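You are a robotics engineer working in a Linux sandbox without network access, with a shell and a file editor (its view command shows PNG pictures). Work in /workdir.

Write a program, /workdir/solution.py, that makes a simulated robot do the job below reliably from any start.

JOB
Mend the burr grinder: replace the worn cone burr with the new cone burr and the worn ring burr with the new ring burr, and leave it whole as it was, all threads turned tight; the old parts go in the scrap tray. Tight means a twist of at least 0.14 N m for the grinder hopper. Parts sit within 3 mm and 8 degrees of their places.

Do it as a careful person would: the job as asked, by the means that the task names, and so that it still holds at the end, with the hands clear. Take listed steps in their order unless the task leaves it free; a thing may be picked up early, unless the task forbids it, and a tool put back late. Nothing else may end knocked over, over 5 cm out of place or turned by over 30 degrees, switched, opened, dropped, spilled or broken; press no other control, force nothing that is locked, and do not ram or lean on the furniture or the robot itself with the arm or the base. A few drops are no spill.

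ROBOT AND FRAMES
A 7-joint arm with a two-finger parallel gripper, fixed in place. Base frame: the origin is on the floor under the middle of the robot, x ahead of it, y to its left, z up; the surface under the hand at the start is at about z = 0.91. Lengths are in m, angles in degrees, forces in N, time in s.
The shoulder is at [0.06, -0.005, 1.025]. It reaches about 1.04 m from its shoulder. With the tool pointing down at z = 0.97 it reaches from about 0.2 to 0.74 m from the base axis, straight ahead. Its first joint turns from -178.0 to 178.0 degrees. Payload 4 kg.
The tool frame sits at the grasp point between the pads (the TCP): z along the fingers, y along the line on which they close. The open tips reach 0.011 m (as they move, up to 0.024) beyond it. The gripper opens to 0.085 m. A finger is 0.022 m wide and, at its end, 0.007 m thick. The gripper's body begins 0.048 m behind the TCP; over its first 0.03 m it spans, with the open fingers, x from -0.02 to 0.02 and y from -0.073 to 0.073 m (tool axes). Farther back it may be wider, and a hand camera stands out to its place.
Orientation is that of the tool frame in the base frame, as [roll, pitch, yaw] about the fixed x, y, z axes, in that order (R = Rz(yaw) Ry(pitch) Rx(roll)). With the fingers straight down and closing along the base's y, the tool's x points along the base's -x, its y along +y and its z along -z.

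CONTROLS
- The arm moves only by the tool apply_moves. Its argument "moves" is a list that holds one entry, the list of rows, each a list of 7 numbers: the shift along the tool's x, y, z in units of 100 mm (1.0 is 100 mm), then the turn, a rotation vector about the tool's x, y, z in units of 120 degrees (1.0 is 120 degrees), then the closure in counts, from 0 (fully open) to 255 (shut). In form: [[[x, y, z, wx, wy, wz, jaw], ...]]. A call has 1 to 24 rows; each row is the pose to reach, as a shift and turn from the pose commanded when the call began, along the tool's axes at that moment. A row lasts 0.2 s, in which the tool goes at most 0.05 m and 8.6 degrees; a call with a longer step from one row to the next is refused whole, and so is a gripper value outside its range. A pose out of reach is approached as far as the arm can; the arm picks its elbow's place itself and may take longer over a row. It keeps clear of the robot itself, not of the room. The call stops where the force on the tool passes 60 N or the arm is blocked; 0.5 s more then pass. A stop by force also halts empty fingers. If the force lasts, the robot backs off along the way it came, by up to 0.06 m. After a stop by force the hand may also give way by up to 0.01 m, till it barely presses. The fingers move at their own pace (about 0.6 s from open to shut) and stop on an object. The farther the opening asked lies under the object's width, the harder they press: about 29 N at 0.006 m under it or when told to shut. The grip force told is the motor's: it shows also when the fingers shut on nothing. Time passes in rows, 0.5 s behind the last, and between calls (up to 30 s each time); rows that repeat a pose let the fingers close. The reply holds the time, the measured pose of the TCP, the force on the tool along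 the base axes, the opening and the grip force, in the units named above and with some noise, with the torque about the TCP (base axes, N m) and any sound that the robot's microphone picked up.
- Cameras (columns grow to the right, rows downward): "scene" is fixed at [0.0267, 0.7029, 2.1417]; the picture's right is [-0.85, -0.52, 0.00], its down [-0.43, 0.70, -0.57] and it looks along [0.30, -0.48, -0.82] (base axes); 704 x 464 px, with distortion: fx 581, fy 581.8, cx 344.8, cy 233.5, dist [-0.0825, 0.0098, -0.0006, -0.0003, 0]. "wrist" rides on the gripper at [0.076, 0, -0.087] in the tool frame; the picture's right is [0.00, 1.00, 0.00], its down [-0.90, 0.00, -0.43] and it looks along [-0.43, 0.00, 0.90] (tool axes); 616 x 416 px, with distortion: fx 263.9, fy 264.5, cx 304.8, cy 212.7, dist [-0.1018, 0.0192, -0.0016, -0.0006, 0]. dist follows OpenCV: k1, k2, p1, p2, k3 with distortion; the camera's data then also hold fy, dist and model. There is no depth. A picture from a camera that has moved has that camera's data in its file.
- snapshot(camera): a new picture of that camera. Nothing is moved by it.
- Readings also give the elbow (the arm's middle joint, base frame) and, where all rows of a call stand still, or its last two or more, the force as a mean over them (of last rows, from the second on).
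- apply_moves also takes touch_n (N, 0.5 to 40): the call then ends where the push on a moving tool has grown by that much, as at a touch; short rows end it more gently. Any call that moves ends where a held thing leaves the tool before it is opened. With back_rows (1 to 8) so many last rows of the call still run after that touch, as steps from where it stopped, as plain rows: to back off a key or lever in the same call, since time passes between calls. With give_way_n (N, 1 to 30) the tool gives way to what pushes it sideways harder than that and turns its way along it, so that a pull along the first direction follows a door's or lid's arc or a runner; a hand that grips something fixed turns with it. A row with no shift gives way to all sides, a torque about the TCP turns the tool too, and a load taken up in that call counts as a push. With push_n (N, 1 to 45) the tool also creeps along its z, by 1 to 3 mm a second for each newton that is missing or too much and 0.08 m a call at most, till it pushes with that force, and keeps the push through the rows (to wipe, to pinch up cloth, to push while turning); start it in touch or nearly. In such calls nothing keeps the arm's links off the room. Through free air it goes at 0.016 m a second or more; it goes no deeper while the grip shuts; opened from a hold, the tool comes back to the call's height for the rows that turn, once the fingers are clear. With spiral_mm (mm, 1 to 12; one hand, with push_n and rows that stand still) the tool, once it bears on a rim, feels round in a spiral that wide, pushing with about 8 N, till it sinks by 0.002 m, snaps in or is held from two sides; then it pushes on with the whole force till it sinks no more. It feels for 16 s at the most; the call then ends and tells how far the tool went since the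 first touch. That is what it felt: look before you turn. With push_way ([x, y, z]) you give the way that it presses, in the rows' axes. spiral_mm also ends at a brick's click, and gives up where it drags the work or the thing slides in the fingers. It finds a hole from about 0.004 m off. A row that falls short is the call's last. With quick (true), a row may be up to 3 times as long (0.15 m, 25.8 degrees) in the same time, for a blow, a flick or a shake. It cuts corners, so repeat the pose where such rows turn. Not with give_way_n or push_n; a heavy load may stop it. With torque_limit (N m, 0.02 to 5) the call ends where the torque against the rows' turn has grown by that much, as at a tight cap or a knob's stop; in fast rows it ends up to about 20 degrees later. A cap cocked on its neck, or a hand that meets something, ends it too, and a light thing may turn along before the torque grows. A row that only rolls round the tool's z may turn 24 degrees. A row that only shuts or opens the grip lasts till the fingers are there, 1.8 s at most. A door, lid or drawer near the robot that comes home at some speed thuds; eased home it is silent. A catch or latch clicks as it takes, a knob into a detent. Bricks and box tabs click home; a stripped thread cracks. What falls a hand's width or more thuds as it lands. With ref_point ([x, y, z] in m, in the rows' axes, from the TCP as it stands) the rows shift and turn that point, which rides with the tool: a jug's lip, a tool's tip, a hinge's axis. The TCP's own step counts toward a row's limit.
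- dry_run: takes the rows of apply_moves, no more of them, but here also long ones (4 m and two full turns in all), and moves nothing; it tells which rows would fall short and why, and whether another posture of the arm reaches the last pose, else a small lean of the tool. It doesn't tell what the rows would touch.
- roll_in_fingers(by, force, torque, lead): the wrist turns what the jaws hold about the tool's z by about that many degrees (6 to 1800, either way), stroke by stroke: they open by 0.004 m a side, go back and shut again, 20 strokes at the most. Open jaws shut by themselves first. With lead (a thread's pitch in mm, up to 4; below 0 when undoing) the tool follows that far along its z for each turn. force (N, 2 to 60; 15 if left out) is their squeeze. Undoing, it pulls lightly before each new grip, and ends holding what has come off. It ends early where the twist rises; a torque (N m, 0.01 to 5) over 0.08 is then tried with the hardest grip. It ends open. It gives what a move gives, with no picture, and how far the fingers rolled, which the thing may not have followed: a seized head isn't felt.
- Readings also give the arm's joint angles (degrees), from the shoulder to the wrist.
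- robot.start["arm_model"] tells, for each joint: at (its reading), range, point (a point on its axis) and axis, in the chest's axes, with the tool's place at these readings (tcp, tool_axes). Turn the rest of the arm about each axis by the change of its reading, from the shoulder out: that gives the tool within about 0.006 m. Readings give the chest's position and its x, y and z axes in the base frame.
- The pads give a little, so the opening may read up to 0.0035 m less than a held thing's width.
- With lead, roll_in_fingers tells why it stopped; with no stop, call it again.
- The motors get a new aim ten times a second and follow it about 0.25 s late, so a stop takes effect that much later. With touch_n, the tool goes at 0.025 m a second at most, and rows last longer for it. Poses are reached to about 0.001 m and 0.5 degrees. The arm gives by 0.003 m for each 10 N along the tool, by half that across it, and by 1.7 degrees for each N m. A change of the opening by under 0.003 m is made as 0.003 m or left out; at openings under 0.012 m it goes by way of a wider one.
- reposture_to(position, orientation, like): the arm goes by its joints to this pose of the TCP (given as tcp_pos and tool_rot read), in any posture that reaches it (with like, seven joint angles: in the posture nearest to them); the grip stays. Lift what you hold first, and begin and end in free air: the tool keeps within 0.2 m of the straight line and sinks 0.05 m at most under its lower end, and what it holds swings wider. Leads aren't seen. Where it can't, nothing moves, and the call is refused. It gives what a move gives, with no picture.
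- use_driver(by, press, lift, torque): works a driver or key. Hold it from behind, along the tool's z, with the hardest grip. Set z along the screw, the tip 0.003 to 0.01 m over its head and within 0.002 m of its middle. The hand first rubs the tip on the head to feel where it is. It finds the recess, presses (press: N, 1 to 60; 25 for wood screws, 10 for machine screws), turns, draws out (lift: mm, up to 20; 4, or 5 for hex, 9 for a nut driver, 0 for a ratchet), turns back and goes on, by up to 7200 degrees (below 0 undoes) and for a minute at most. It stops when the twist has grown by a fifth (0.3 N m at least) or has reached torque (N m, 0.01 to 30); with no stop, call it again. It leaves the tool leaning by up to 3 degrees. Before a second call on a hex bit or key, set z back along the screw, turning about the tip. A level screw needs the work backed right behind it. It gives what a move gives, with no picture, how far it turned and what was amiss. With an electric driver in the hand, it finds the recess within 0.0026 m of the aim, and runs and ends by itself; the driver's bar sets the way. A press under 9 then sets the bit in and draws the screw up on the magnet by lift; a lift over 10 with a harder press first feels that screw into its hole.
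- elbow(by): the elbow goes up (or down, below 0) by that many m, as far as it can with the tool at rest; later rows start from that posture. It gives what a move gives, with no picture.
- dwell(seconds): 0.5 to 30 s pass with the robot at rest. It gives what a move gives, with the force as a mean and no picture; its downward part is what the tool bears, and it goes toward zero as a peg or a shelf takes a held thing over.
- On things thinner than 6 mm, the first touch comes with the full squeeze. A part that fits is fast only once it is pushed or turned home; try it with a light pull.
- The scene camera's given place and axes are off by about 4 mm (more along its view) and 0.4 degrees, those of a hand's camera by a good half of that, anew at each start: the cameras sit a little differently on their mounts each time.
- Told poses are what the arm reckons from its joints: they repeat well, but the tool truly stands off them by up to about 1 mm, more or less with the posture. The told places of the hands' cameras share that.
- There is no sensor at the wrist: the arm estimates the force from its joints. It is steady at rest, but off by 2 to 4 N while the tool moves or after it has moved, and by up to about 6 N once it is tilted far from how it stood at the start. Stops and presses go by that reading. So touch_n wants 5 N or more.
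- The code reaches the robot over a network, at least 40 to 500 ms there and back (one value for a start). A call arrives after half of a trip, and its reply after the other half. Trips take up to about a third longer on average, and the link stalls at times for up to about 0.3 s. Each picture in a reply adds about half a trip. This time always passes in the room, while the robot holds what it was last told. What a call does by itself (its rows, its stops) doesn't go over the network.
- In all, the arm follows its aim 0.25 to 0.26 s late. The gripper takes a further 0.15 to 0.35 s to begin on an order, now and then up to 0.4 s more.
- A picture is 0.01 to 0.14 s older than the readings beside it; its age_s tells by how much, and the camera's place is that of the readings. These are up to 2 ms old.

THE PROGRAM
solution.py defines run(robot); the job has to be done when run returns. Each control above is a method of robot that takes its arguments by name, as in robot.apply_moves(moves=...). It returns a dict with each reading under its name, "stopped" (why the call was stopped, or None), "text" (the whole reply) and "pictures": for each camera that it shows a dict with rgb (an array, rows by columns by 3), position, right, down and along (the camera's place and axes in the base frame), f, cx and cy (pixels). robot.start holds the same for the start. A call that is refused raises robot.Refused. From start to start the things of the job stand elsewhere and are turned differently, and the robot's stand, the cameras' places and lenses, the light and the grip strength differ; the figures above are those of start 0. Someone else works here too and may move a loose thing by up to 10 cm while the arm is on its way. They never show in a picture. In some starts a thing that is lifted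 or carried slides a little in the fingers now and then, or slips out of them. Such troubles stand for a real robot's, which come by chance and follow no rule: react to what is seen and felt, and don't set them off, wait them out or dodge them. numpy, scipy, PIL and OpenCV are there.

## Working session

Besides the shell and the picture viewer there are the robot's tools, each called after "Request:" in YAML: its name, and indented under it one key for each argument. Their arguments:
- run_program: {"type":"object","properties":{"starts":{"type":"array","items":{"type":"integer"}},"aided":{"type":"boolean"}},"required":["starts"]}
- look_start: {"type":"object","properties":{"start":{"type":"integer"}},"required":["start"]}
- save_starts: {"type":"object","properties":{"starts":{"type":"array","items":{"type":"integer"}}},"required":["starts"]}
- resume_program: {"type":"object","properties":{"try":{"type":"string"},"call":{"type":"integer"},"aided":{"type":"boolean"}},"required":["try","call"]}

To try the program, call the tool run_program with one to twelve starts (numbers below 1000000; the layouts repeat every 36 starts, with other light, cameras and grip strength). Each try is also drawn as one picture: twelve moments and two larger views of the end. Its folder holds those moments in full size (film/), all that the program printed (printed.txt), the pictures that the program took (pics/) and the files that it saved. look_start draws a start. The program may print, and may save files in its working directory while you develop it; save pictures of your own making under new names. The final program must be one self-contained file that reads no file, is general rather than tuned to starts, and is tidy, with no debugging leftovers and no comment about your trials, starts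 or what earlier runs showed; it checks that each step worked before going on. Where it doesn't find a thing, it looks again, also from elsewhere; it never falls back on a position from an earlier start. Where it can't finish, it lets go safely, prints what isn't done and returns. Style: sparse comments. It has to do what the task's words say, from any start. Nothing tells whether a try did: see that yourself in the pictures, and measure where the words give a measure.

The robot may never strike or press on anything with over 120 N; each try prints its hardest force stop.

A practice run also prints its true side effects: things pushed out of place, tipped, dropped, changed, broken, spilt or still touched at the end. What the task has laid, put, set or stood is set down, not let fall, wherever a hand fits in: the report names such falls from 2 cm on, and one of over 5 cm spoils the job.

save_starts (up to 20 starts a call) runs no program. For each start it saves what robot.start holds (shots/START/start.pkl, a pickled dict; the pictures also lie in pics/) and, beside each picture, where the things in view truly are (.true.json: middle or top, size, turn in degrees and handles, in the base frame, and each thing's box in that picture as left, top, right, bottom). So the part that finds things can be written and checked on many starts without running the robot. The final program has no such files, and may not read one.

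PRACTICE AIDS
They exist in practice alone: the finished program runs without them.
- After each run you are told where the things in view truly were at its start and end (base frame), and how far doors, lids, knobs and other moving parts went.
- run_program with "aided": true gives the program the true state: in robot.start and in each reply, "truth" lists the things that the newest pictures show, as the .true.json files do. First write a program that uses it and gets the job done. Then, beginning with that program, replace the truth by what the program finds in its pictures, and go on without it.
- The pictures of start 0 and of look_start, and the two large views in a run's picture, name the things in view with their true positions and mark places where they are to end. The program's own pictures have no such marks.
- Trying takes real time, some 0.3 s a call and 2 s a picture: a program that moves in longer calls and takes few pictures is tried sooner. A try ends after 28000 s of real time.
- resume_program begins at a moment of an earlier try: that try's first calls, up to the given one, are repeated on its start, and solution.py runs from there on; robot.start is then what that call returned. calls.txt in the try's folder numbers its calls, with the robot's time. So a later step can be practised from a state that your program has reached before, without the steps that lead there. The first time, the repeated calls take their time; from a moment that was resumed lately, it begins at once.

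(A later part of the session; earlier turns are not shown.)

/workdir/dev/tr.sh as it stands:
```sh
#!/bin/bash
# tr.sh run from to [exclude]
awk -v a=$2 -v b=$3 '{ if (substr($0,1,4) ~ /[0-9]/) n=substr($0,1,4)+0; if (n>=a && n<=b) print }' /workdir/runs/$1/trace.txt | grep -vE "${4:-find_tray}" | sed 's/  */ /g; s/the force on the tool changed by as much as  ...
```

```bash
cd /workdir; grep -H "DROP\|slipped" runs/030_*/trace.txt | sed 's/runs.030_start//; s/.trace.txt//; s/  */ /g; s/twist.*//' | cut -c1-80; X="find_tray|cross:|press:|follow|fit_burr|recover|find |new .* burr \[|elbow|SOUND|purpose|^ *[0-9]+ +[0-9.]+ +(set_aside|scrap .*|take .*|unscrew|take_off_hopper) *$"; dev/tr.sh 030_start93 400 490 "$X" 130 | head -30; ls runs/030_start93; cat runs/030_start93/*.json 2>/dev/null | head -c 1500
```

```text
88: 55 170.4 !! DROP hopper G[-120.9, 233.9] z1016.7 
88: 84 227.8 !! DROP worn ring burr G[-0.2, -0.2] z1158.7 
88: 116 298.5 !! DROP worn cone burr G[-7.6, -113.8] z1084.0 
89: 58 165.2 !! DROP hopper G[-57.2, 122.9] z1066.5 
89: 87 215.1 !! DROP worn ring burr G[0.0, 0.2] z1158.3 
89: 119 276.6 !! DROP worn cone burr G[-13.6, -86.8] z1134.8 
90: 43 156.6 !! DROP hopper G[-0.1, 0.2] z1176.1 
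90: 92 255.5 !! DROP worn ring burr G[-32.9, -104.9] z1098.6 
90: 144 376.7 !! DROP worn cone burr G[-0.2, 0.1] z1153.8 
90: 212 536.5 !! DROP new cone burr G[-20.5, 22.5] z1154.7 
90: 357 848.2 !! DROP new ring burr G[14.7, 288.3] z999.2 
90: 434 995.3 !! DROP hopper G[-34.8, 86.9] z1146.7 
91: 47 159.2 !! DROP hopper G[-0.0, -0.5] z1177.5 
91: 72 209.5 !! Mishap in cross: a part slipped out of the fingers
91: 116 304.1 !! DROP worn ring burr G[-0.3, 0.1] z1157.7 
91: 147 374.5 !! DROP worn cone burr G[-0.1, -0.4] z1153.7 
91: 250 606.4 !! DROP new cone burr G[-139.1, 178.6] z1014.6 
91: 336 770.8 !! Mishap in cross: a part slipped out of the fingers
91: 375 851.1 !! DROP new ring burr G[-25.8, 108.7] z1058.6 
91: 414 927.9 !! Mishap in cross: a part slipped out of the fingers
91: 494 1082.5 !! DROP hopper G[-0.8, -0.6] z1177.0 
92: 51 173.5 !! DROP hopper G[-222.3, 72.7] z1017.3 
92: 87 252.0 !! DROP worn ring burr G[-0.2, 0.2] z1157.4 
92: 119 326.4 !! DROP worn cone burr G[-100.6, -170.3] z1013.4 
92: 195 480.9 !! DROP new cone burr G[-119.5, -9.4] z1108.2 
92: 309 702.6 !! DROP new ring burr G[-33.9, 116.5] z1088.5 
92: 442 962.5 !! DROP hopper G[-69.3, 31.6] z1166.6 
93: 52 160.9 !! DROP hopper G[-0.6, -0.1] z1177.2 
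93: 103 264.3 !! DROP worn ring burr G[-18.6, -117.2] z1047.6 
93: 146 346.4 !! DROP worn cone burr G[3.1, -144.3] z1013.6 
93: 228 510.1 !! DROP new cone burr G[-38.9, 102.2] z1104.7 
93: 317 668.2 !! DROP new ring burr G[-68.1, 86.3] z1119.1 
93: 399 805.8 !! DROP hopper G[30.1, 79.6] z1156.6 
94: 51 154.4 !! DROP hopper G[60.4, -111.5] z1090.2 
94: 88 226.1 !! DROP worn ring burr G[-118.5, -170.9] z998.1 
94: 126 300.4 !! DROP worn cone burr G[-13.0, -84.7] z1133.3 
94: 188 432.6 !! DROP new cone burr G[-0.3, 0.5] z1154.8 
95: 49 148.6 !! DROP hopper G[-0.7, -0.4] z1177.5 
95: 103 248.6 !! DROP worn ring burr G[-10.5, -125.3] z1050.9 
95: 146 332.7 !! DROP worn cone burr G[-16.3, -219.5] z1014.1 
95: 236 529.3 !! DROP new cone burr G[-85.5, 91.3] z1095.7 
95: 325 679.4 !! DROP new ring burr G[-0.1, -0.3] z1162.6 
95: 417 829.0 !! DROP hopper G[44.4, 185.3] z1016.7 
 400 806.6 fit_hopper
 419 836.6 survey: at G[30.0, 79.1] z1170 
 hopper [588.3, 210.9, 939.8] tilt 90>118 sc 0.66 err [8.3, -15.1, -0.2] true tilt 90 yaw 33.0
 428 853.2 survey: at G[89.7, 260.6] z1105 
 hopper [580.0, 226.4, 940.0] tilt 89>122 sc 0.96 err [-0.0, 0.4, 0.0] true tilt 90 yaw 33.0
 429 853.2 . dry would fall short: row 8, 9, 10, 11 (row 8: joint 6, 7 at its end (1 is at the shoulder); short by 0.003 m and 
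 430 853.2 . dry would fall short: row 8, 9, 10, 11 (row 8: joint 6, 7 at its end (1 is at the shoulder); short by 0.003 m and 
 437 869.8 take: G[74.3, 287.9] z949.3 twist 97 tilt [0, 42] w58.8 lean 0.0 load [32.4, 0.0, 42.5]
 442 878.9 . {'touch_n': 6} row 9:  [574.9, 230.8, 970.8] 
 442 878.9 lower: True G[76.0, 280.5] z970.8 twist 121 tilt [0.0, -35.0] w58.3 miss 1.2
 444 881.5 set_aside: G[101.4, 261.6] z1015.7 twist 123 tilt [0.0, -35.0] w74.9
 454 899.3 survey: at G[71.1, 284.1] z1105 
 hopper [583.2, 229.1, 949.0] tilt 0>0 sc 1.68 steady err [-0.8, 0.1, 0.0] true tilt 0 yaw 60.0
 462 914.5 take: G[84.5, 278.9] z962.0 twist 176 tilt [0, 0] w58.8 lean 0.0 load [-0.3, 0.0, 52.0]
 470 926.2 . {'touch_n': 5} row 9:  [499.3, -49.7, 1118.4] 
 471 926.2 onto_seat: G[-0.4, 0.2] z1118.4 twist 180  w58.3 h 6.4 true: off [-0.5, 0.0] h 6.0 tilt 0 yaw 30.0
 472 947.6 . roll_in_fingers {'by': 240, 'lead': 4, 'torque': 0.3, 'force': 25} [500.0, -50.1, 1115.8] 240.0
 476 973.4 . roll_in_fingers {'by': 240, 'lead': 4, 'torque': 0.3, 'force': 25} [500.0, -50.5, 1109.6] 240.0
 480 992.9 . roll_in_fingers {'by': 240, 'lead': 4, 'torque': 0.3, 'force': 25} the twist at the wrist rose to the torque asked fo
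 484 999.0 . {'touch_n': 6} row 8:  [499.8, -49.6, 1159.3] 
 486 1000.1 feel_for: -0.4 hopper [499.7, -49.9, 1098.6] tilt 0>0 sc 0.00 steady err [-0.3, 0.1, -0.4] true tilt 0 yaw -149.0
calls.txt
film
film.png
pics
printed.txt
rec.pkl
solution.py
trace.txt
```

```bash
cd /workdir; ls; ls dev; wc -l dev/p*.py; ls runs 2>/dev/null | tail -20
```

```text
dev
pics
runs
shots
solution.py
start0
summ.py
summ.txt
v
aided.py
bak1
bak2
bak3
base.py
build.sh
cases
cases.py
dbg.py
e1.py
e2.py
e3.py
e4.py
e5.py
e6.py
e7.py
e8.py
ev.py
feas.py
lib.py
mont.py
mounts.pkl
old_aided_solution.py
p0_head.py
p1_hand.py
p2_view.py
p3_outline.py
p4_scan.py
p5_room.py
p6_job.py
show.py
sum.sh
t1.py
t2.py
t3.py
t4.py
tail.py
tr.sh
x1.py
x_drop.py
x_hand.py
x_rep.py
   69 dev/p0_head.py
  265 dev/p1_hand.py
  146 dev/p2_view.py
  142 dev/p3_outline.py
  357 dev/p4_scan.py
  285 dev/p5_room.py
  528 dev/p6_job.py
 1792 total
026_start70
026_start71
027_start66
028_start72
028_start74
028_start76
028_start78
028_start80
028_start83
028_start85
028_start87
029_start78
030_start88
030_start89
030_start90
030_start91
030_start92
030_start93
030_start94
030_start95
```

```bash
cd /workdir; cat dev/p0_head.py dev/p1*.py
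```

```text
"""Replaces both burrs of the grinder, guided by the hand camera and by touch."""
from contextlib import suppress
from copy import copy
from dataclasses import dataclass, field, replace
from functools import cached_property
from itertools import combinations, product

import cv2
import numpy as np
from scipy.optimize import least_squares, minimize
from scipy.spatial import ConvexHull
from scipy.spatial.transform import Rotation

UP = np.array([0.0, 0.0, 1.0])
COUNTER = 0.910
DECK = COUNTER + 0.150
TRAVEL = DECK + 0.110

SHOULDER = np.array([0.06, 0.0, 1.025])
UPPER_ARM, FOREARM, WRIST = 0.4208, 0.3143, 0.3095
FULL_OPENING = 0.0851
PAD = 0.012


class Mishap(Exception):
    """A step went wrong; it may be tried again."""


class Lost(Mishap):
    """A whole search has not found a thing."""


def unit(degrees):
    a = np.radians(degrees)
    return np.array([np.cos(a), np.sin(a)])


def heading(v):
    return float(np.degrees(np.arctan2(v[1], v[0])))


def wrap(angle, period=360.0):
    return (angle + period / 2) % period - period / 2


def at(xy, z):
    return np.array([xy[0], xy[1], z])


def apart(a, b):
    """Distance on the level."""
    return float(np.hypot(a[0] - b[0], a[1] - b[1]))


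def spin(vector):
    return Rotation.from_rotvec(vector, degrees=True).as_matrix()


def rotvec(matrix):
    return Rotation.from_matrix(matrix).as_rotvec(degrees=True)


def turned(yaw):
    return spin(UP * yaw)


def axes(yaw):
    """Columns: the direction yaw and the direction to its left."""
    return np.column_stack([unit(yaw), unit(yaw + 90)])


# ---------------------------------------------------------------- the arm

FLIP = np.diag([-1.0, 1.0, -1.0])
SWINGS = np.array(sorted(np.arange(-45, 60, 0.25), key=abs))


def bearing(p):
    return heading(p[:2] - SHOULDER[:2])


def outward_swing(p, degrees):
    return Rotation.from_rotvec(np.multiply.outer(degrees, at(unit(bearing(p) - 90), 0)), degrees=True)


def needed_lean(p, fingers):
    """The least swing of the fingers, outward or inward, with which the arm reaches p."""
    fingers = outward_swing(p, SWINGS).apply(fingers)
    wrist = p - WRIST * fingers - SHOULDER
    span = np.linalg.norm(wrist, axis=1)
    corner = np.arccos(np.clip((FOREARM**2 + span**2 - UPPER_ARM**2) / (2 * FOREARM * span), -1, 1))
    slope = np.arcsin(wrist[:, 2] / span) - corner
    outward = (wrist * fingers)[:, :2].sum(1) / np.hypot(wrist[:, 0], wrist[:, 1])
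    bend = np.degrees(np.arccos(np.clip(outward * np.cos(slope) + fingers[:, 2] * np.sin(slope), -1, 1)))
    fits = (span > 0.27) & (span < UPPER_ARM + FOREARM - 0.008) & (bend < 115) & (wrist[:, :2] @ unit(bearing(p)) > 0.1)
    return SWINGS[np.argmax(fits) if fits.any() else -1]


@dataclass(frozen=True)
class Stance:
    """A tool pose. The camera looks toward yaw; tilt turns about that direction and about its left."""
    pos: np.ndarray
    yaw: float
    tilt: tuple = (0.0, 0.0)

    @classmethod
    def facing(cls, pos, yaw, tilt=(0.0, 0.0)):
        return cls(pos, bearing(pos) + (yaw - bearing(pos)) % 360, tilt)

    @property
    def twist(self):
        """The last joint's turn: its range is about 5 to 355."""
        return self.yaw - bearing(self.pos)

    @cached_property
    def wanted_rot(self):
        return turned(self.yaw) @ spin(at(self.tilt, 0)) @ FLIP

    @cached_property
    def lean(self):
        return needed_lean(self.pos, self.wanted_rot[:, 2])

    @cached_property
    def rot(self):
        return outward_swing(self.pos, self.lean).as_matrix() @ self.wanted_rot

    def at_height(self, z):
        return replace(self, pos=at(self.pos, z))

    def raised(self, by):
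        return replace(self, pos=self.pos + UP * by)

    def path_to(self, goal, count):
        """Even steps along an arc round the shoulder."""
        ends = [[bearing(s.pos), apart(s.pos, SHOULDER), s.pos[2], s.twist, *s.tilt] for s in (self, goal)]
        return [Stance(at(SHOULDER[:2] + unit(angle) * reach, z), angle + twist, tuple(tilt))
                for angle, reach, z, twist, *tilt in np.linspace(*ends, count + 1)[1:]]


def finger_length(width):
    """How far the fingertips reach beyond the TCP."""
    return float(np.interp(width, [0.014, 0.044, 0.060, 0.072, 0.085], [0.024, 0.0225, 0.020, 0.0165, 0.011]))


def hand_spheres(width):
    """Rows of x, y, z in the tool frame and radius: the fingertips first, the wrist last."""
    half, tip = width / 2, finger_length(width)
    tips = [(x, side * (half + 0.004), z, 0.0045)
            for x, side, z in product((-0.007, 0, 0.007), (-1, 1), (tip - 0.0045, tip - 0.016))]
    links = [(0, side * y, z, radius) for side in (-1, 1) for y, z, radius in
             ((half + 0.006, tip - 0.032, 0.012), (half / 2 + 0.027, tip - 0.052, 0.017), (0.053, -0.064, 0.020),
              (0.018, -0.068, 0.020), (0.048, -0.092, 0.022))]
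    camera = [(0.080, 0, -0.096, 0.023), (0.052, 0, -0.116, 0.016)] + [(0.056, y, -0.150, 0.02) for y in (-0.032, 0, 0.032)]
    plug = [(-0.042, y, -0.097, 0.021) for y in (-0.008, 0.008)]
    wrist = [(0, 0, -0.105, 0.040), (0, 0, -0.145, 0.042)] + [(0, 0, z, 0.050) for z in (-0.19, -0.25, -WRIST)]
    return np.array(tips + links + camera + plug + wrist)


class Hand:
    """Moves the tool. It keeps track of the commanded pose that rows start from, and of what it holds."""

    def __init__(self, robot):
        self.robot, self.now = robot, robot.start
        self.jaw, self.load, self.load_width = 0, None, 0.0
        self.mount, self.fell_short = np.zeros(6), False
        self.resync()
        self.goal = self.stance

    @property
    def pos(self):
        return np.array(self.now["tcp_pos"], float)

    @property
    def rot(self):
        return Rotation.from_euler("xyz", self.now["tool_rot"], degrees=True).as_matrix()

    @property
    def width(self):
        return self.now["grip_width"]

    @property
    def stance(self):
        m = self.aim_rot @ FLIP
        yaw = heading([m[0, 0] + m[1, 1], m[1, 0] - m[0, 1]])
        by_joint = self.now["joint angles"][6] + 180 + bearing(self.pos)
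        return Stance(self.aim_pos, by_joint + wrap(yaw - by_joint), tuple(rotvec(turned(-yaw) @ m)[:2]))

    def resync(self):
        self.aim_pos, self.aim_rot, self.trust = self.pos, self.rot, 0

    def rows(self, poses):
        back = self.aim_rot.T
        return [[*map(float, back @ (p - self.aim_pos) * 10), *map(float, rotvec(back @ r) / 120), self.jaw]
                for p, r in poses]

    def reaches(self, goal):
        way = self.stance.path_to(goal.raised(0.06), 10) + [goal]
        return "would fall short" not in self.robot.dry_run(moves=[self.rows((s.pos, s.rot) for s in way)])["text"]

    def first_in_reach(self, stances):
        return next((k for k, stance in enumerate(stances[:25]) if self.reaches(stance)), 0)

    def send(self, poses, **options):
        self.now = self.robot.apply_moves(moves=[self.rows(poses)], **options)
        stopped = self.now["stopped"] or ""
        self.aim_pos, self.aim_rot = poses[-1]
        if stopped or "push_n" in options:
            self.aim_pos = at(self.aim_pos, self.pos[2])
        shift, turn = self.pos - self.aim_pos, rotvec(self.rot @ self.aim_rot.T)
        if "measured one" in stopped or np.linalg.norm(shift) > 0.002 or np.linalg.norm(turn) > (0.6 if stopped else 1.2):
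            self.resync()
        elif not options:
            # The tool lands round about the commanded pose, so a running mean recovers that.
            self.trust = min(self.trust + 1, 6)
            self.aim_pos = self.aim_pos + shift / (self.trust + 1)
            self.aim_rot = spin(turn / (self.trust + 1)) @ self.aim_rot
        if self.load and ("left the tool" in stopped or self.width < self.load_width - 0.006):
            self.load = None
            raise Mishap("a part slipped out of the fingers")
        return stopped

    @staticmethod
    def leg(start, goal, step, first=None):
        """Poses from one stance to the next, close enough together for rows."""
        turn = np.linalg.norm([goal.yaw - start.yaw, *np.subtract(goal.tilt, start.tilt)])
        poses = [first or (start.pos, start.rot)]
        for stance in start.path_to(goal, int(max(np.linalg.norm(goal.pos - start.pos) / step, turn / 7.8)) + 1):
            pos, rot = poses[-1]
            shift, swing = stance.pos - pos, rotvec(stance.rot @ rot.T)
            count = int(max(np.linalg.norm(shift) / 0.045, np.linalg.norm(swing) / 8.4)) + 1
            poses += [(pos + shift * share, spin(swing * share) @ rot) for share in np.arange(1, count + 1) / count]
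        return poses[1:]

    def move(self, goal, step=0.035, via=(), **options):
        """Goes to the stance; tells why it stopped early, if it did."""
        self.goal, ahead = goal, [*via, goal]
        for _ in range(12):
            legs = [self.leg(self.stance, ahead[0], step, (self.aim_pos, self.aim_rot))]
            legs += [self.leg(a, b, step) for a, b in zip(ahead, ahead[1:])]
            stopped = self.send(sum(legs, [])[:21], **options)
            ahead = ahead[np.sum(np.cumsum([len(leg) for leg in legs]) <= 21):]
            if stopped or not ahead:
                return stopped
        return "the arm does not get there"

    def go(self, goal, step=0.035, via=()):
        for way in (via, (), ()):
            stopped = self.move(goal, step, way)
            if stopped:
                raise Mishap(stopped)
            miss = np.linalg.norm([*(self.pos - goal.pos), *rotvec(self.rot @ goal.rot.T) / 1000])
            if miss < 0.006:
                return
            if miss > 0.02:
                break
        self.fell_short = True
        raise Mishap("the arm fell short")

    def rise(self, z):
        self.go(self.goal.at_height(z), 0.025)

    def settle(self, goal):
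        """Goes to the stance and trims away what is left of the sideways error."""
        self.go(goal)
        for _ in range(3):
            if apart(self.pos, goal.pos) < 0.00025:
                break
            self.aim_pos = at(self.pos, self.aim_pos[2])
            self.move(goal)

    def feel(self, goal, force=7, via=()):
        """Creeps to the stance; tells whether something was met on the way."""
        return bool(self.move(goal, 0.005, via, touch_n=force))

    def open(self, width=FULL_OPENING):
        self.load = None
        jaw = int(round(255 * (1 - min(width, FULL_OPENING) / FULL_OPENING)))
        if jaw != self.jaw:
            self.jaw = jaw
            self.send([(self.aim_pos, self.aim_rot)])

    def shut(self):
        self.open(0.0)
        return self.width

    def hold(self, pose):
        """Notes where the gripped part is in the tool frame; the fingers have centred and aligned it."""
        self.load = pose.moved(self.rot.T, -self.rot.T @ self.pos)
        axis = self.load.axis * ([1, 0, 1] if abs(self.load.axis[1]) < 0.7 else [0, 1, 0])
        self.load.middle[1], self.load.axis = 0, axis / np.linalg.norm(axis)
        self.load_width = self.width

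    def press(self, force, rows, turn=0.0, wiggle=0.0, **options):
        """Pushes down, turning about the goal's place and circling round it."""
        poses = [(at(self.goal.pos[:2] + wiggle * unit(90 * k) * (k < rows), self.aim_pos[2]),
                  turned(turn * k / rows) @ self.aim_rot) for k in range(1, rows + 1)]
        stopped = self.send(poses, push_n=force, **options)
        self.goal = replace(self.goal, yaw=self.stance.yaw).at_height(self.pos[2])
        return stopped

    def roll(self, **arguments):
        self.load = None
        self.now = self.robot.roll_in_fingers(**arguments)
        self.resync()
        self.goal = replace(self.goal, pos=self.pos, yaw=self.stance.yaw)
        self.jaw = 255 if self.now["finger_force"] > 5 else int(255 * (1 - min(self.width / FULL_OPENING, 1)))
        return self.now["stopped"] or ""

    @property
    def twisted(self):
        """Near the base the first and third joints creep against each other."""
        first, _, third = np.abs(self.now["joint angles"][:3])
        return self.fell_short or first > 115 or third > 85

    def raise_elbow(self):
        """Left to itself the elbow sags sideways, toward the walls."""
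        wrist = self.pos - WRIST * self.rot[:, 2]
        if abs((self.now["elbow"] - SHOULDER)[:2] @ unit(bearing(wrist) + 90)) > 0.09:
            self.now = self.robot.elbow(by=0.2)

    def plain_posture(self):
        toward = bearing(self.pos)
        self.goal = Stance(at(SHOULDER[:2] + 0.40 * unit(toward), 1.23), toward + 180)
        angles = Rotation.from_matrix(self.goal.rot).as_euler("xyz", degrees=True)
        self.now = self.robot.reposture_to(position=self.goal.pos.tolist(), orientation=angles.tolist(),
                                           like=[toward, 14, 0, 56, 0, 110, 0])
        self.resync()
        self.fell_short = False
        self.go(self.goal)

    def look(self):
        view = View(self.robot.snapshot(camera="wrist")["pictures"]["wrist"], self.mount)
        view.hide_gripper(self.pos, self.rot, self.width / 2)
        return view
```

```bash
cd /workdir; cat dev/p5*.py
```

```text
# ---------------------------------------------------------------- the room

@dataclass(eq=False)
class Part:
    name: str
    shape: Shape
    worn: bool = False
    fitted: bool = False
    pose: Pose = None
    steady: bool = False
    missed: Pose = None
    laid: Pose = None
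    failed_grips: list = field(default_factory=list)

    def misses_at(self, pose):
        return sum(apart(stance.pos, pose.middle) < 0.03 for stance in self.failed_grips)


@dataclass
class Block:
    """A box, or a cylinder about its z."""
    middle: np.ndarray
    half: tuple
    rot: np.ndarray
    round: bool = False

    @property
    def top(self):
        return self.middle[2] + self.half[2]

    @property
    def corners(self):
        return self.middle + np.array(list(product((-1, 1), repeat=3))) * self.half @ self.rot.T

    def gap(self, points):
        local = np.abs((points - self.middle) @ self.rot)
        if self.round:
            local[..., 0], local[..., 1] = np.hypot(local[..., 0], local[..., 1]), 0
        return np.linalg.norm(np.maximum(local - self.half, 0), axis=-1)

    def covers(self, xy, margin=0.0):
        local = np.abs((xy[..., :2] - self.middle[:2]) @ self.rot[:2, :2])
        return (local < np.add(self.half[:2], margin)).all(-1)


def fit_rectangle(grid, evidence, half, margin, yaws):
    """Score, middle and yaw of the rectangle that has the most evidence inside and the least round it."""
    count = int((np.hypot(*half) + 1.5 * margin) / grid.step)
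    offsets = np.dstack(np.meshgrid(*[np.arange(-count, count + 1) * grid.step] * 2))
    fits = []
    for yaw in yaws:
        beyond = (np.abs(offsets @ axes(yaw)) - half).max(-1)
        inside, rim = beyond < 0, (beyond >= 0) & (beyond < margin)
        weights = np.float32(inside / inside.sum() - rim / rim.sum()) / 2
        scores = cv2.filter2D(np.float32(evidence), -1, weights, borderType=cv2.BORDER_CONSTANT)
        _, best, _, (column, row) = cv2.minMaxLoc(scores)
        fits.append((best, grid.xy[row, column], yaw))
    return max(fits, key=lambda fit: fit[0])


def occupied(stances, width, load=None):
    """The middles, at each stance, and the radii of spheres that fill the hand and its load."""
    spheres = hand_spheres(width)
    if load:
        hoops = load.hoops().reshape(-1, 3)
        spheres = np.vstack([np.c_[hoops, np.full(len(hoops), 0.001)], spheres])
    return np.array([s.pos + spheres[:, :3] @ s.rot.T for s in stances]), spheres[:, 3]


class Room:
    """What is known of the counter and the things on it."""

    def __init__(self, parts):
        self.parts = parts
        self.grid = Grid(SHOULDER + [0.3, 0, 0], 0.75, 0.004)
        self.bare = np.zeros(self.grid.xy.shape[:2], bool)
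        self.covered = self.bare.copy()
        self.axis = self.yaw = self.leaflet = self.tray = self.walls = self.stone_colour = self.deck_before = None

    def beside(self, back, left):
        return self.axis + axes(self.yaw) @ [back, left]

    def place_grinder(self, axis, yaw):
        self.axis, self.yaw = axis[:2], yaw
        for part in self.parts:
            if part.fitted:
                part.pose = part.shape.standing(at(axis, DECK))

    @property
    def deck(self):
        return Block(at(self.axis, DECK - 0.075), (0.0625, 0.058, 0.075), turned(self.yaw))

    @property
    def head(self):
        return Block(at(self.axis, DECK - 0.025), (0.0625, 0.058, 0.025), turned(self.yaw))

    @property
    def plate(self):
        return Block(at(self.beside(-0.0125, 0), COUNTER + 0.006), (0.078, 0.062, 0.006), turned(self.yaw))

    def note(self, scan):
        cells = scan.grid.cells(self.grid.points)
        self.bare |= opened(sample(np.uint8(scan.bare), cells) > 0, 2)
        self.bare &= sample(np.uint8(scan.pad), cells) == 0
        self.covered |= sample(np.uint8(scan.covered), cells) > 0
        self.stone_colour = scan.stone_colour
        # No wall runs through the counter that was seen, just in front of it, behind the grinder or by the robot.
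        counter = self.grid.xy[opened(self.bare, 2)]
        self.walls = ConvexHull(np.vstack([counter, counter - 0.12 * unit(self.yaw), self.beside(0.18, 0),
                                           SHOULDER[:2] + 0.22 * AROUND[:, :2]])).equations

    def indoors(self, points):
        """The distance to the nearest place where a wall could be."""
        return -(points[..., :2] @ self.walls[:, :2].T + self.walls[:, 2]).max(-1)

    def inward(self, xy):
        """The nearest place at which the hand can turn right round."""
        xy = xy[:2]
        for _ in range(12):
            excess = self.walls[:, :2] @ xy + self.walls[:, 2] + 0.118
            xy = xy - self.walls[excess.argmax(), :2] * max(excess.max(), 0)
        return xy

    def find_leaflet(self):
        """The leaflet stands behind the grinder and leans back from its lower edge."""
        back = (self.grid.xy - self.axis) @ unit(self.yaw)
        evidence = np.where(self.bare, -1.0, self.covered * (back > 0.06) * (back < 0.32))
        evidence[self.deck.covers(self.grid.xy, 0.03)] = 0
        _, middle, yaw = fit_rectangle(self.grid, evidence, (0.07, 0.21), 0.03, self.yaw + np.arange(-24, 25, 2))
        rot = turned(yaw) @ spin([0, 26, 0])
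        edge = at(middle - 0.083 * unit(yaw), COUNTER)
        sideways = np.arange(0.13, 0.31, 0.004)
        ends = []
        for side in (-1, 1):
            behind = middle - 0.04 * unit(yaw) + np.outer(side * sideways, unit(yaw + 90))
            bare = sample(np.uint8(self.bare), self.grid.cells(behind)) > 0
            ends.append(side * (sideways[~bare].max(initial=0.13) + 0.008))
        self.leaflet = Block(edge + rot @ [0.08, np.mean(ends), 0.15], (0.08, np.ptp(ends) / 2, 0.15), rot)

    def find_tray(self, views):
        """Updates the tray if these views show it, and tells whether they do."""
        grid = Grid(np.mean([v.pos for v in views], 0), 0.26, 0.002, COUNTER + 0.026)
        seen = np.array([v.sees(grid.points) for v in views])
        red = np.array([is_red(sample(v.soft, v.pixels(grid.points)) - self.stone_colour) for v in views])
        evidence = ((2 * red - 1) * seen).sum(0) / np.maximum(seen.sum(0), 1)
        score, middle, yaw = fit_rectangle(grid, evidence, (0.070, 0.060), 0.015, np.arange(0, 180, 3))
        if score < 0.77:
            return False
        self.tray = Block(at(middle, COUNTER + 0.002), (0.067, 0.057, 0.002), turned(yaw))
        return True

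    def find_parts(self, scan, parts):
        """Updates the poses of those of the parts that the scan shows, and returns these."""
        finds = []
        for shape in (HOPPER, RING, CONE):
            found = [(pose, part) for part in parts if part.shape is shape for pose in scan.poses(part)]
            finds += [(pose, part) for pose, part in found if pose.score > 0.62 + 0.06 * part.misses_at(pose)]
            for pose in (pose for pose, _ in found if pose.score > 1.55):
                scan.explain(pose)
        taken, seen = [p.pose for p in self.parts if p not in parts and not p.fitted], []
        for pose, part in sorted(finds, key=lambda find: -find[0].score):
            if part in seen or any(pose.overlaps(other) for other in taken):
                continue
            if part.shape is HOPPER:
                pose = scan.dark_end_down(pose)
            steady = pose.tilt < 10 and not 0.05 < scan.pad_share(pose.foot, part.shape.radius + 0.005) < 0.95
            if steady:
                pose = pose.plumb(scan.ground(pose.foot)[0] if pose.foot[2] < DECK - 0.02 else pose.foot[2])
            if part.shape is RING and not part.worn:
                as_laid = part.laid and part.laid.overlaps(pose) and 50 < pose.tilt < 130 and part.laid.axis @ pose.axis
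                pose = scan.lugs_down(pose) if abs(as_laid or 0) < 0.7 else pose if as_laid > 0 else pose.reversed()
            part.pose, part.steady = pose, steady and pose.tilt < 90
            taken.append(pose)
            seen.append(part)
        return seen

    def tray_under(self, view, xy):
        floor = at(xy, COUNTER + 0.004) + np.vstack([AROUND * radius for radius in (0.008, 0.016, 0.022)])
        floor = floor[view.sees(floor)]
        return len(floor) < 5 or is_red(sample(view.soft, view.pixels(floor)) - self.stone_colour).mean() > 0.35

    def blocks(self, ignore):
        found = [self.deck, Block(at(self.axis, DECK), (0.0255, 0, 0.010), np.eye(3), True),
                 Block(at(self.axis, DECK), (0.004, 0, 0.018), np.eye(3), True), self.plate]
        if self.leaflet:
            found.append(self.leaflet)
        if self.tray:
            tray = self.tray
            found += [Block(tray.middle + tray.rot @ place * side, half, tray.rot) for side in (-1, 1) for place, half in
                      (((0.0685, 0, 0), (0.002, 0.060, 0.026)), ((0, 0.0585, 0), (0.070, 0.002, 0.026)))]
        return found + [Block(p.pose.middle, (p.shape.radius, 0, p.shape.height / 2), p.pose.rot, True)
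                        for p in self.parts if p.pose and p is not ignore]

    def gaps(self, stances, width, load=None, ignore=None):
        """For each stance, how clear of all things each sphere of the hand and each point of its load is."""
        points, radii = occupied(stances, width, load)
        gaps = np.min([block.gap(points) for block in self.blocks(ignore)], 0)
        return np.where(radii > 0.01, np.minimum(gaps, points[..., 2] - COUNTER), gaps) - radii

    def wall_gaps(self, stances, width):
        points, radii = occupied(stances, width)
        return (self.indoors(points) - radii).min(1)

    def cramp(self, stances, width, load=None, ignore=None):
        """A cost for each stance: zero with room to spare, 100 or more where the hand would touch."""
        gaps = self.gaps(stances, width, load, ignore)
        return ((np.maximum(0, 1 - gaps / 0.025) ** 2).sum(1) + 100 * (gaps.min(1) < -0.0005)
                + 1000 * np.maximum(0, 0.015 - self.wall_gaps(stances, width)))

    def ranked_grips(self, part, pose):
        """The ways to take the part, the best first."""
        ways, options = list(grips(part, pose)), []
        for width, spare in product({way.width for way in ways}, (0.024, 0.013)):
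            alike, opening = [way for way in ways if way.width == width], min(width + spare, FULL_OPENING)
            cramps = self.cramp([way.stance for way in alike], opening, ignore=part) + 15 * (spare < 0.02)
            options += [replace(way, cost=way.cost + cramp, opening=opening) for way, cramp in zip(alike, cramps)]
        return sorted(options, key=lambda way: way.cost)

    def roomy_spots(self, near, ignore):
        """Bare places well away from other things, with a cost for each, the best first."""
        step = self.grid.step
        edge = cv2.distanceTransform(np.uint8(~opened(~self.bare, 0.008 / step)), cv2.DIST_L2, 5)[::3, ::3] * step
        points = self.grid.points[::3, ::3]
        space = np.min([b.gap(points + UP * z) for b in self.blocks(ignore) for z in (0.02, 0.14)], 0)
        reach = np.linalg.norm(points[..., :2] - SHOULDER[:2], axis=-1)
        merit = (2 * np.minimum(edge, 0.06) + np.minimum(space, 0.11) - np.abs(reach - np.clip(reach, 0.30, 0.56))
                 - 0.25 * np.linalg.norm(points[..., :2] - near[:2], axis=-1))
        merit[(edge < 0.035) | (space < 0.045) | (self.indoors(points) < 0.11) | (reach < 0.24) | (reach > 0.64)] = -1
        return [(points[cell][:2], -60 * merit[cell]) for cell in peaks(merit, 2, 10) if merit[cell] > -1]


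# ---------------------------------------------------------------- choosing grips

@dataclass
class Grip:
    stance: Stance
    width: float
    cost: float
    opening: float = FULL_OPENING


def righting_tilt(axis_in_tool):
    """The tool's tilt at which a held part stands upright, or so nearly that it settles upright."""
    axis = FLIP @ axis_in_tool
    angle = np.degrees(np.arccos(np.clip(axis[2], -1, 1)))
    return unit(heading(axis) - 90) * (angle - np.clip(angle - 35, 0, 17))


def can_right(tilt):
    return abs(tilt[0]) < 36 and -40 < tilt[1] < 53


def grip_options(part, pose):
    """Point, yaw, pitch, width between the pads and cost. Askew, the closing fingers turn a lying part their way."""
    shape = part.shape
    if pose.tilt < 40 or pose.tilt > 140:
        up = pose if pose.tilt < 90 else pose.reversed()
        point = up.foot + up.axis * (shape.grip_height - PAD)
        pitches = (-30,) if pose.tilt > 90 and not part.worn else (0, -15, -30)
        return [(point, yaw, pitch, shape.width, abs(pitch) / 8 + 10 * abs(unit(yaw + 90) @ pose.axis[:2]))
                for yaw, pitch in product(range(0, 360, 10), pitches)]
    point, back = pose.foot + pose.axis * shape.waist, heading(pose.axis)
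    options = [(point, back + side + skew, pitch, shape.width, abs(pitch) / 30 + abs(skew) / 2)
               for side, skew, pitch in product((0, 180), (0, -25, 25), (-42, -32, -22, 0, 20, 42))]
    if shape is not HOPPER:
        options += [(pose.middle, back + side + skew, pitch, shape.height, 12 + abs(skew) / 2)
                    for side, skew, pitch in product((90, 270), (0, -15, 15), (-40, -25, 0, 30))]
    return options


def grips(part, pose):
    for point, yaw, pitch, width, cost in grip_options(part, pose):
        stance = Stance.facing(point, yaw, (0, pitch))
        stance = replace(stance, pos=point - PAD * stance.rot[:, 2])
        tips = stance.pos + np.array([(x, 0, finger_length(width)) for x in (-0.011, 0.011)]) @ stance.rot.T
        stance = stance.raised(max(0, pose.bottom + 0.0015 - tips[:, 2].min()))
        if not part.worn and pose.tilt < 140 and not can_right(righting_tilt(stance.rot.T @ pose.axis)):
            cost += 12
        cost += 12 * sum(apart(old.pos, stance.pos) < 0.02 and abs(wrap(old.yaw - stance.yaw)) < 35
                         and old.tilt == stance.tilt for old in part.failed_grips)
        if 12 < stance.twist < 348:
            cost += abs(stance.lean) / 3 + abs(stance.twist - 180) * (0.002 + abs(pitch) / 4000)
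            yield Grip(stance, width, cost)
```

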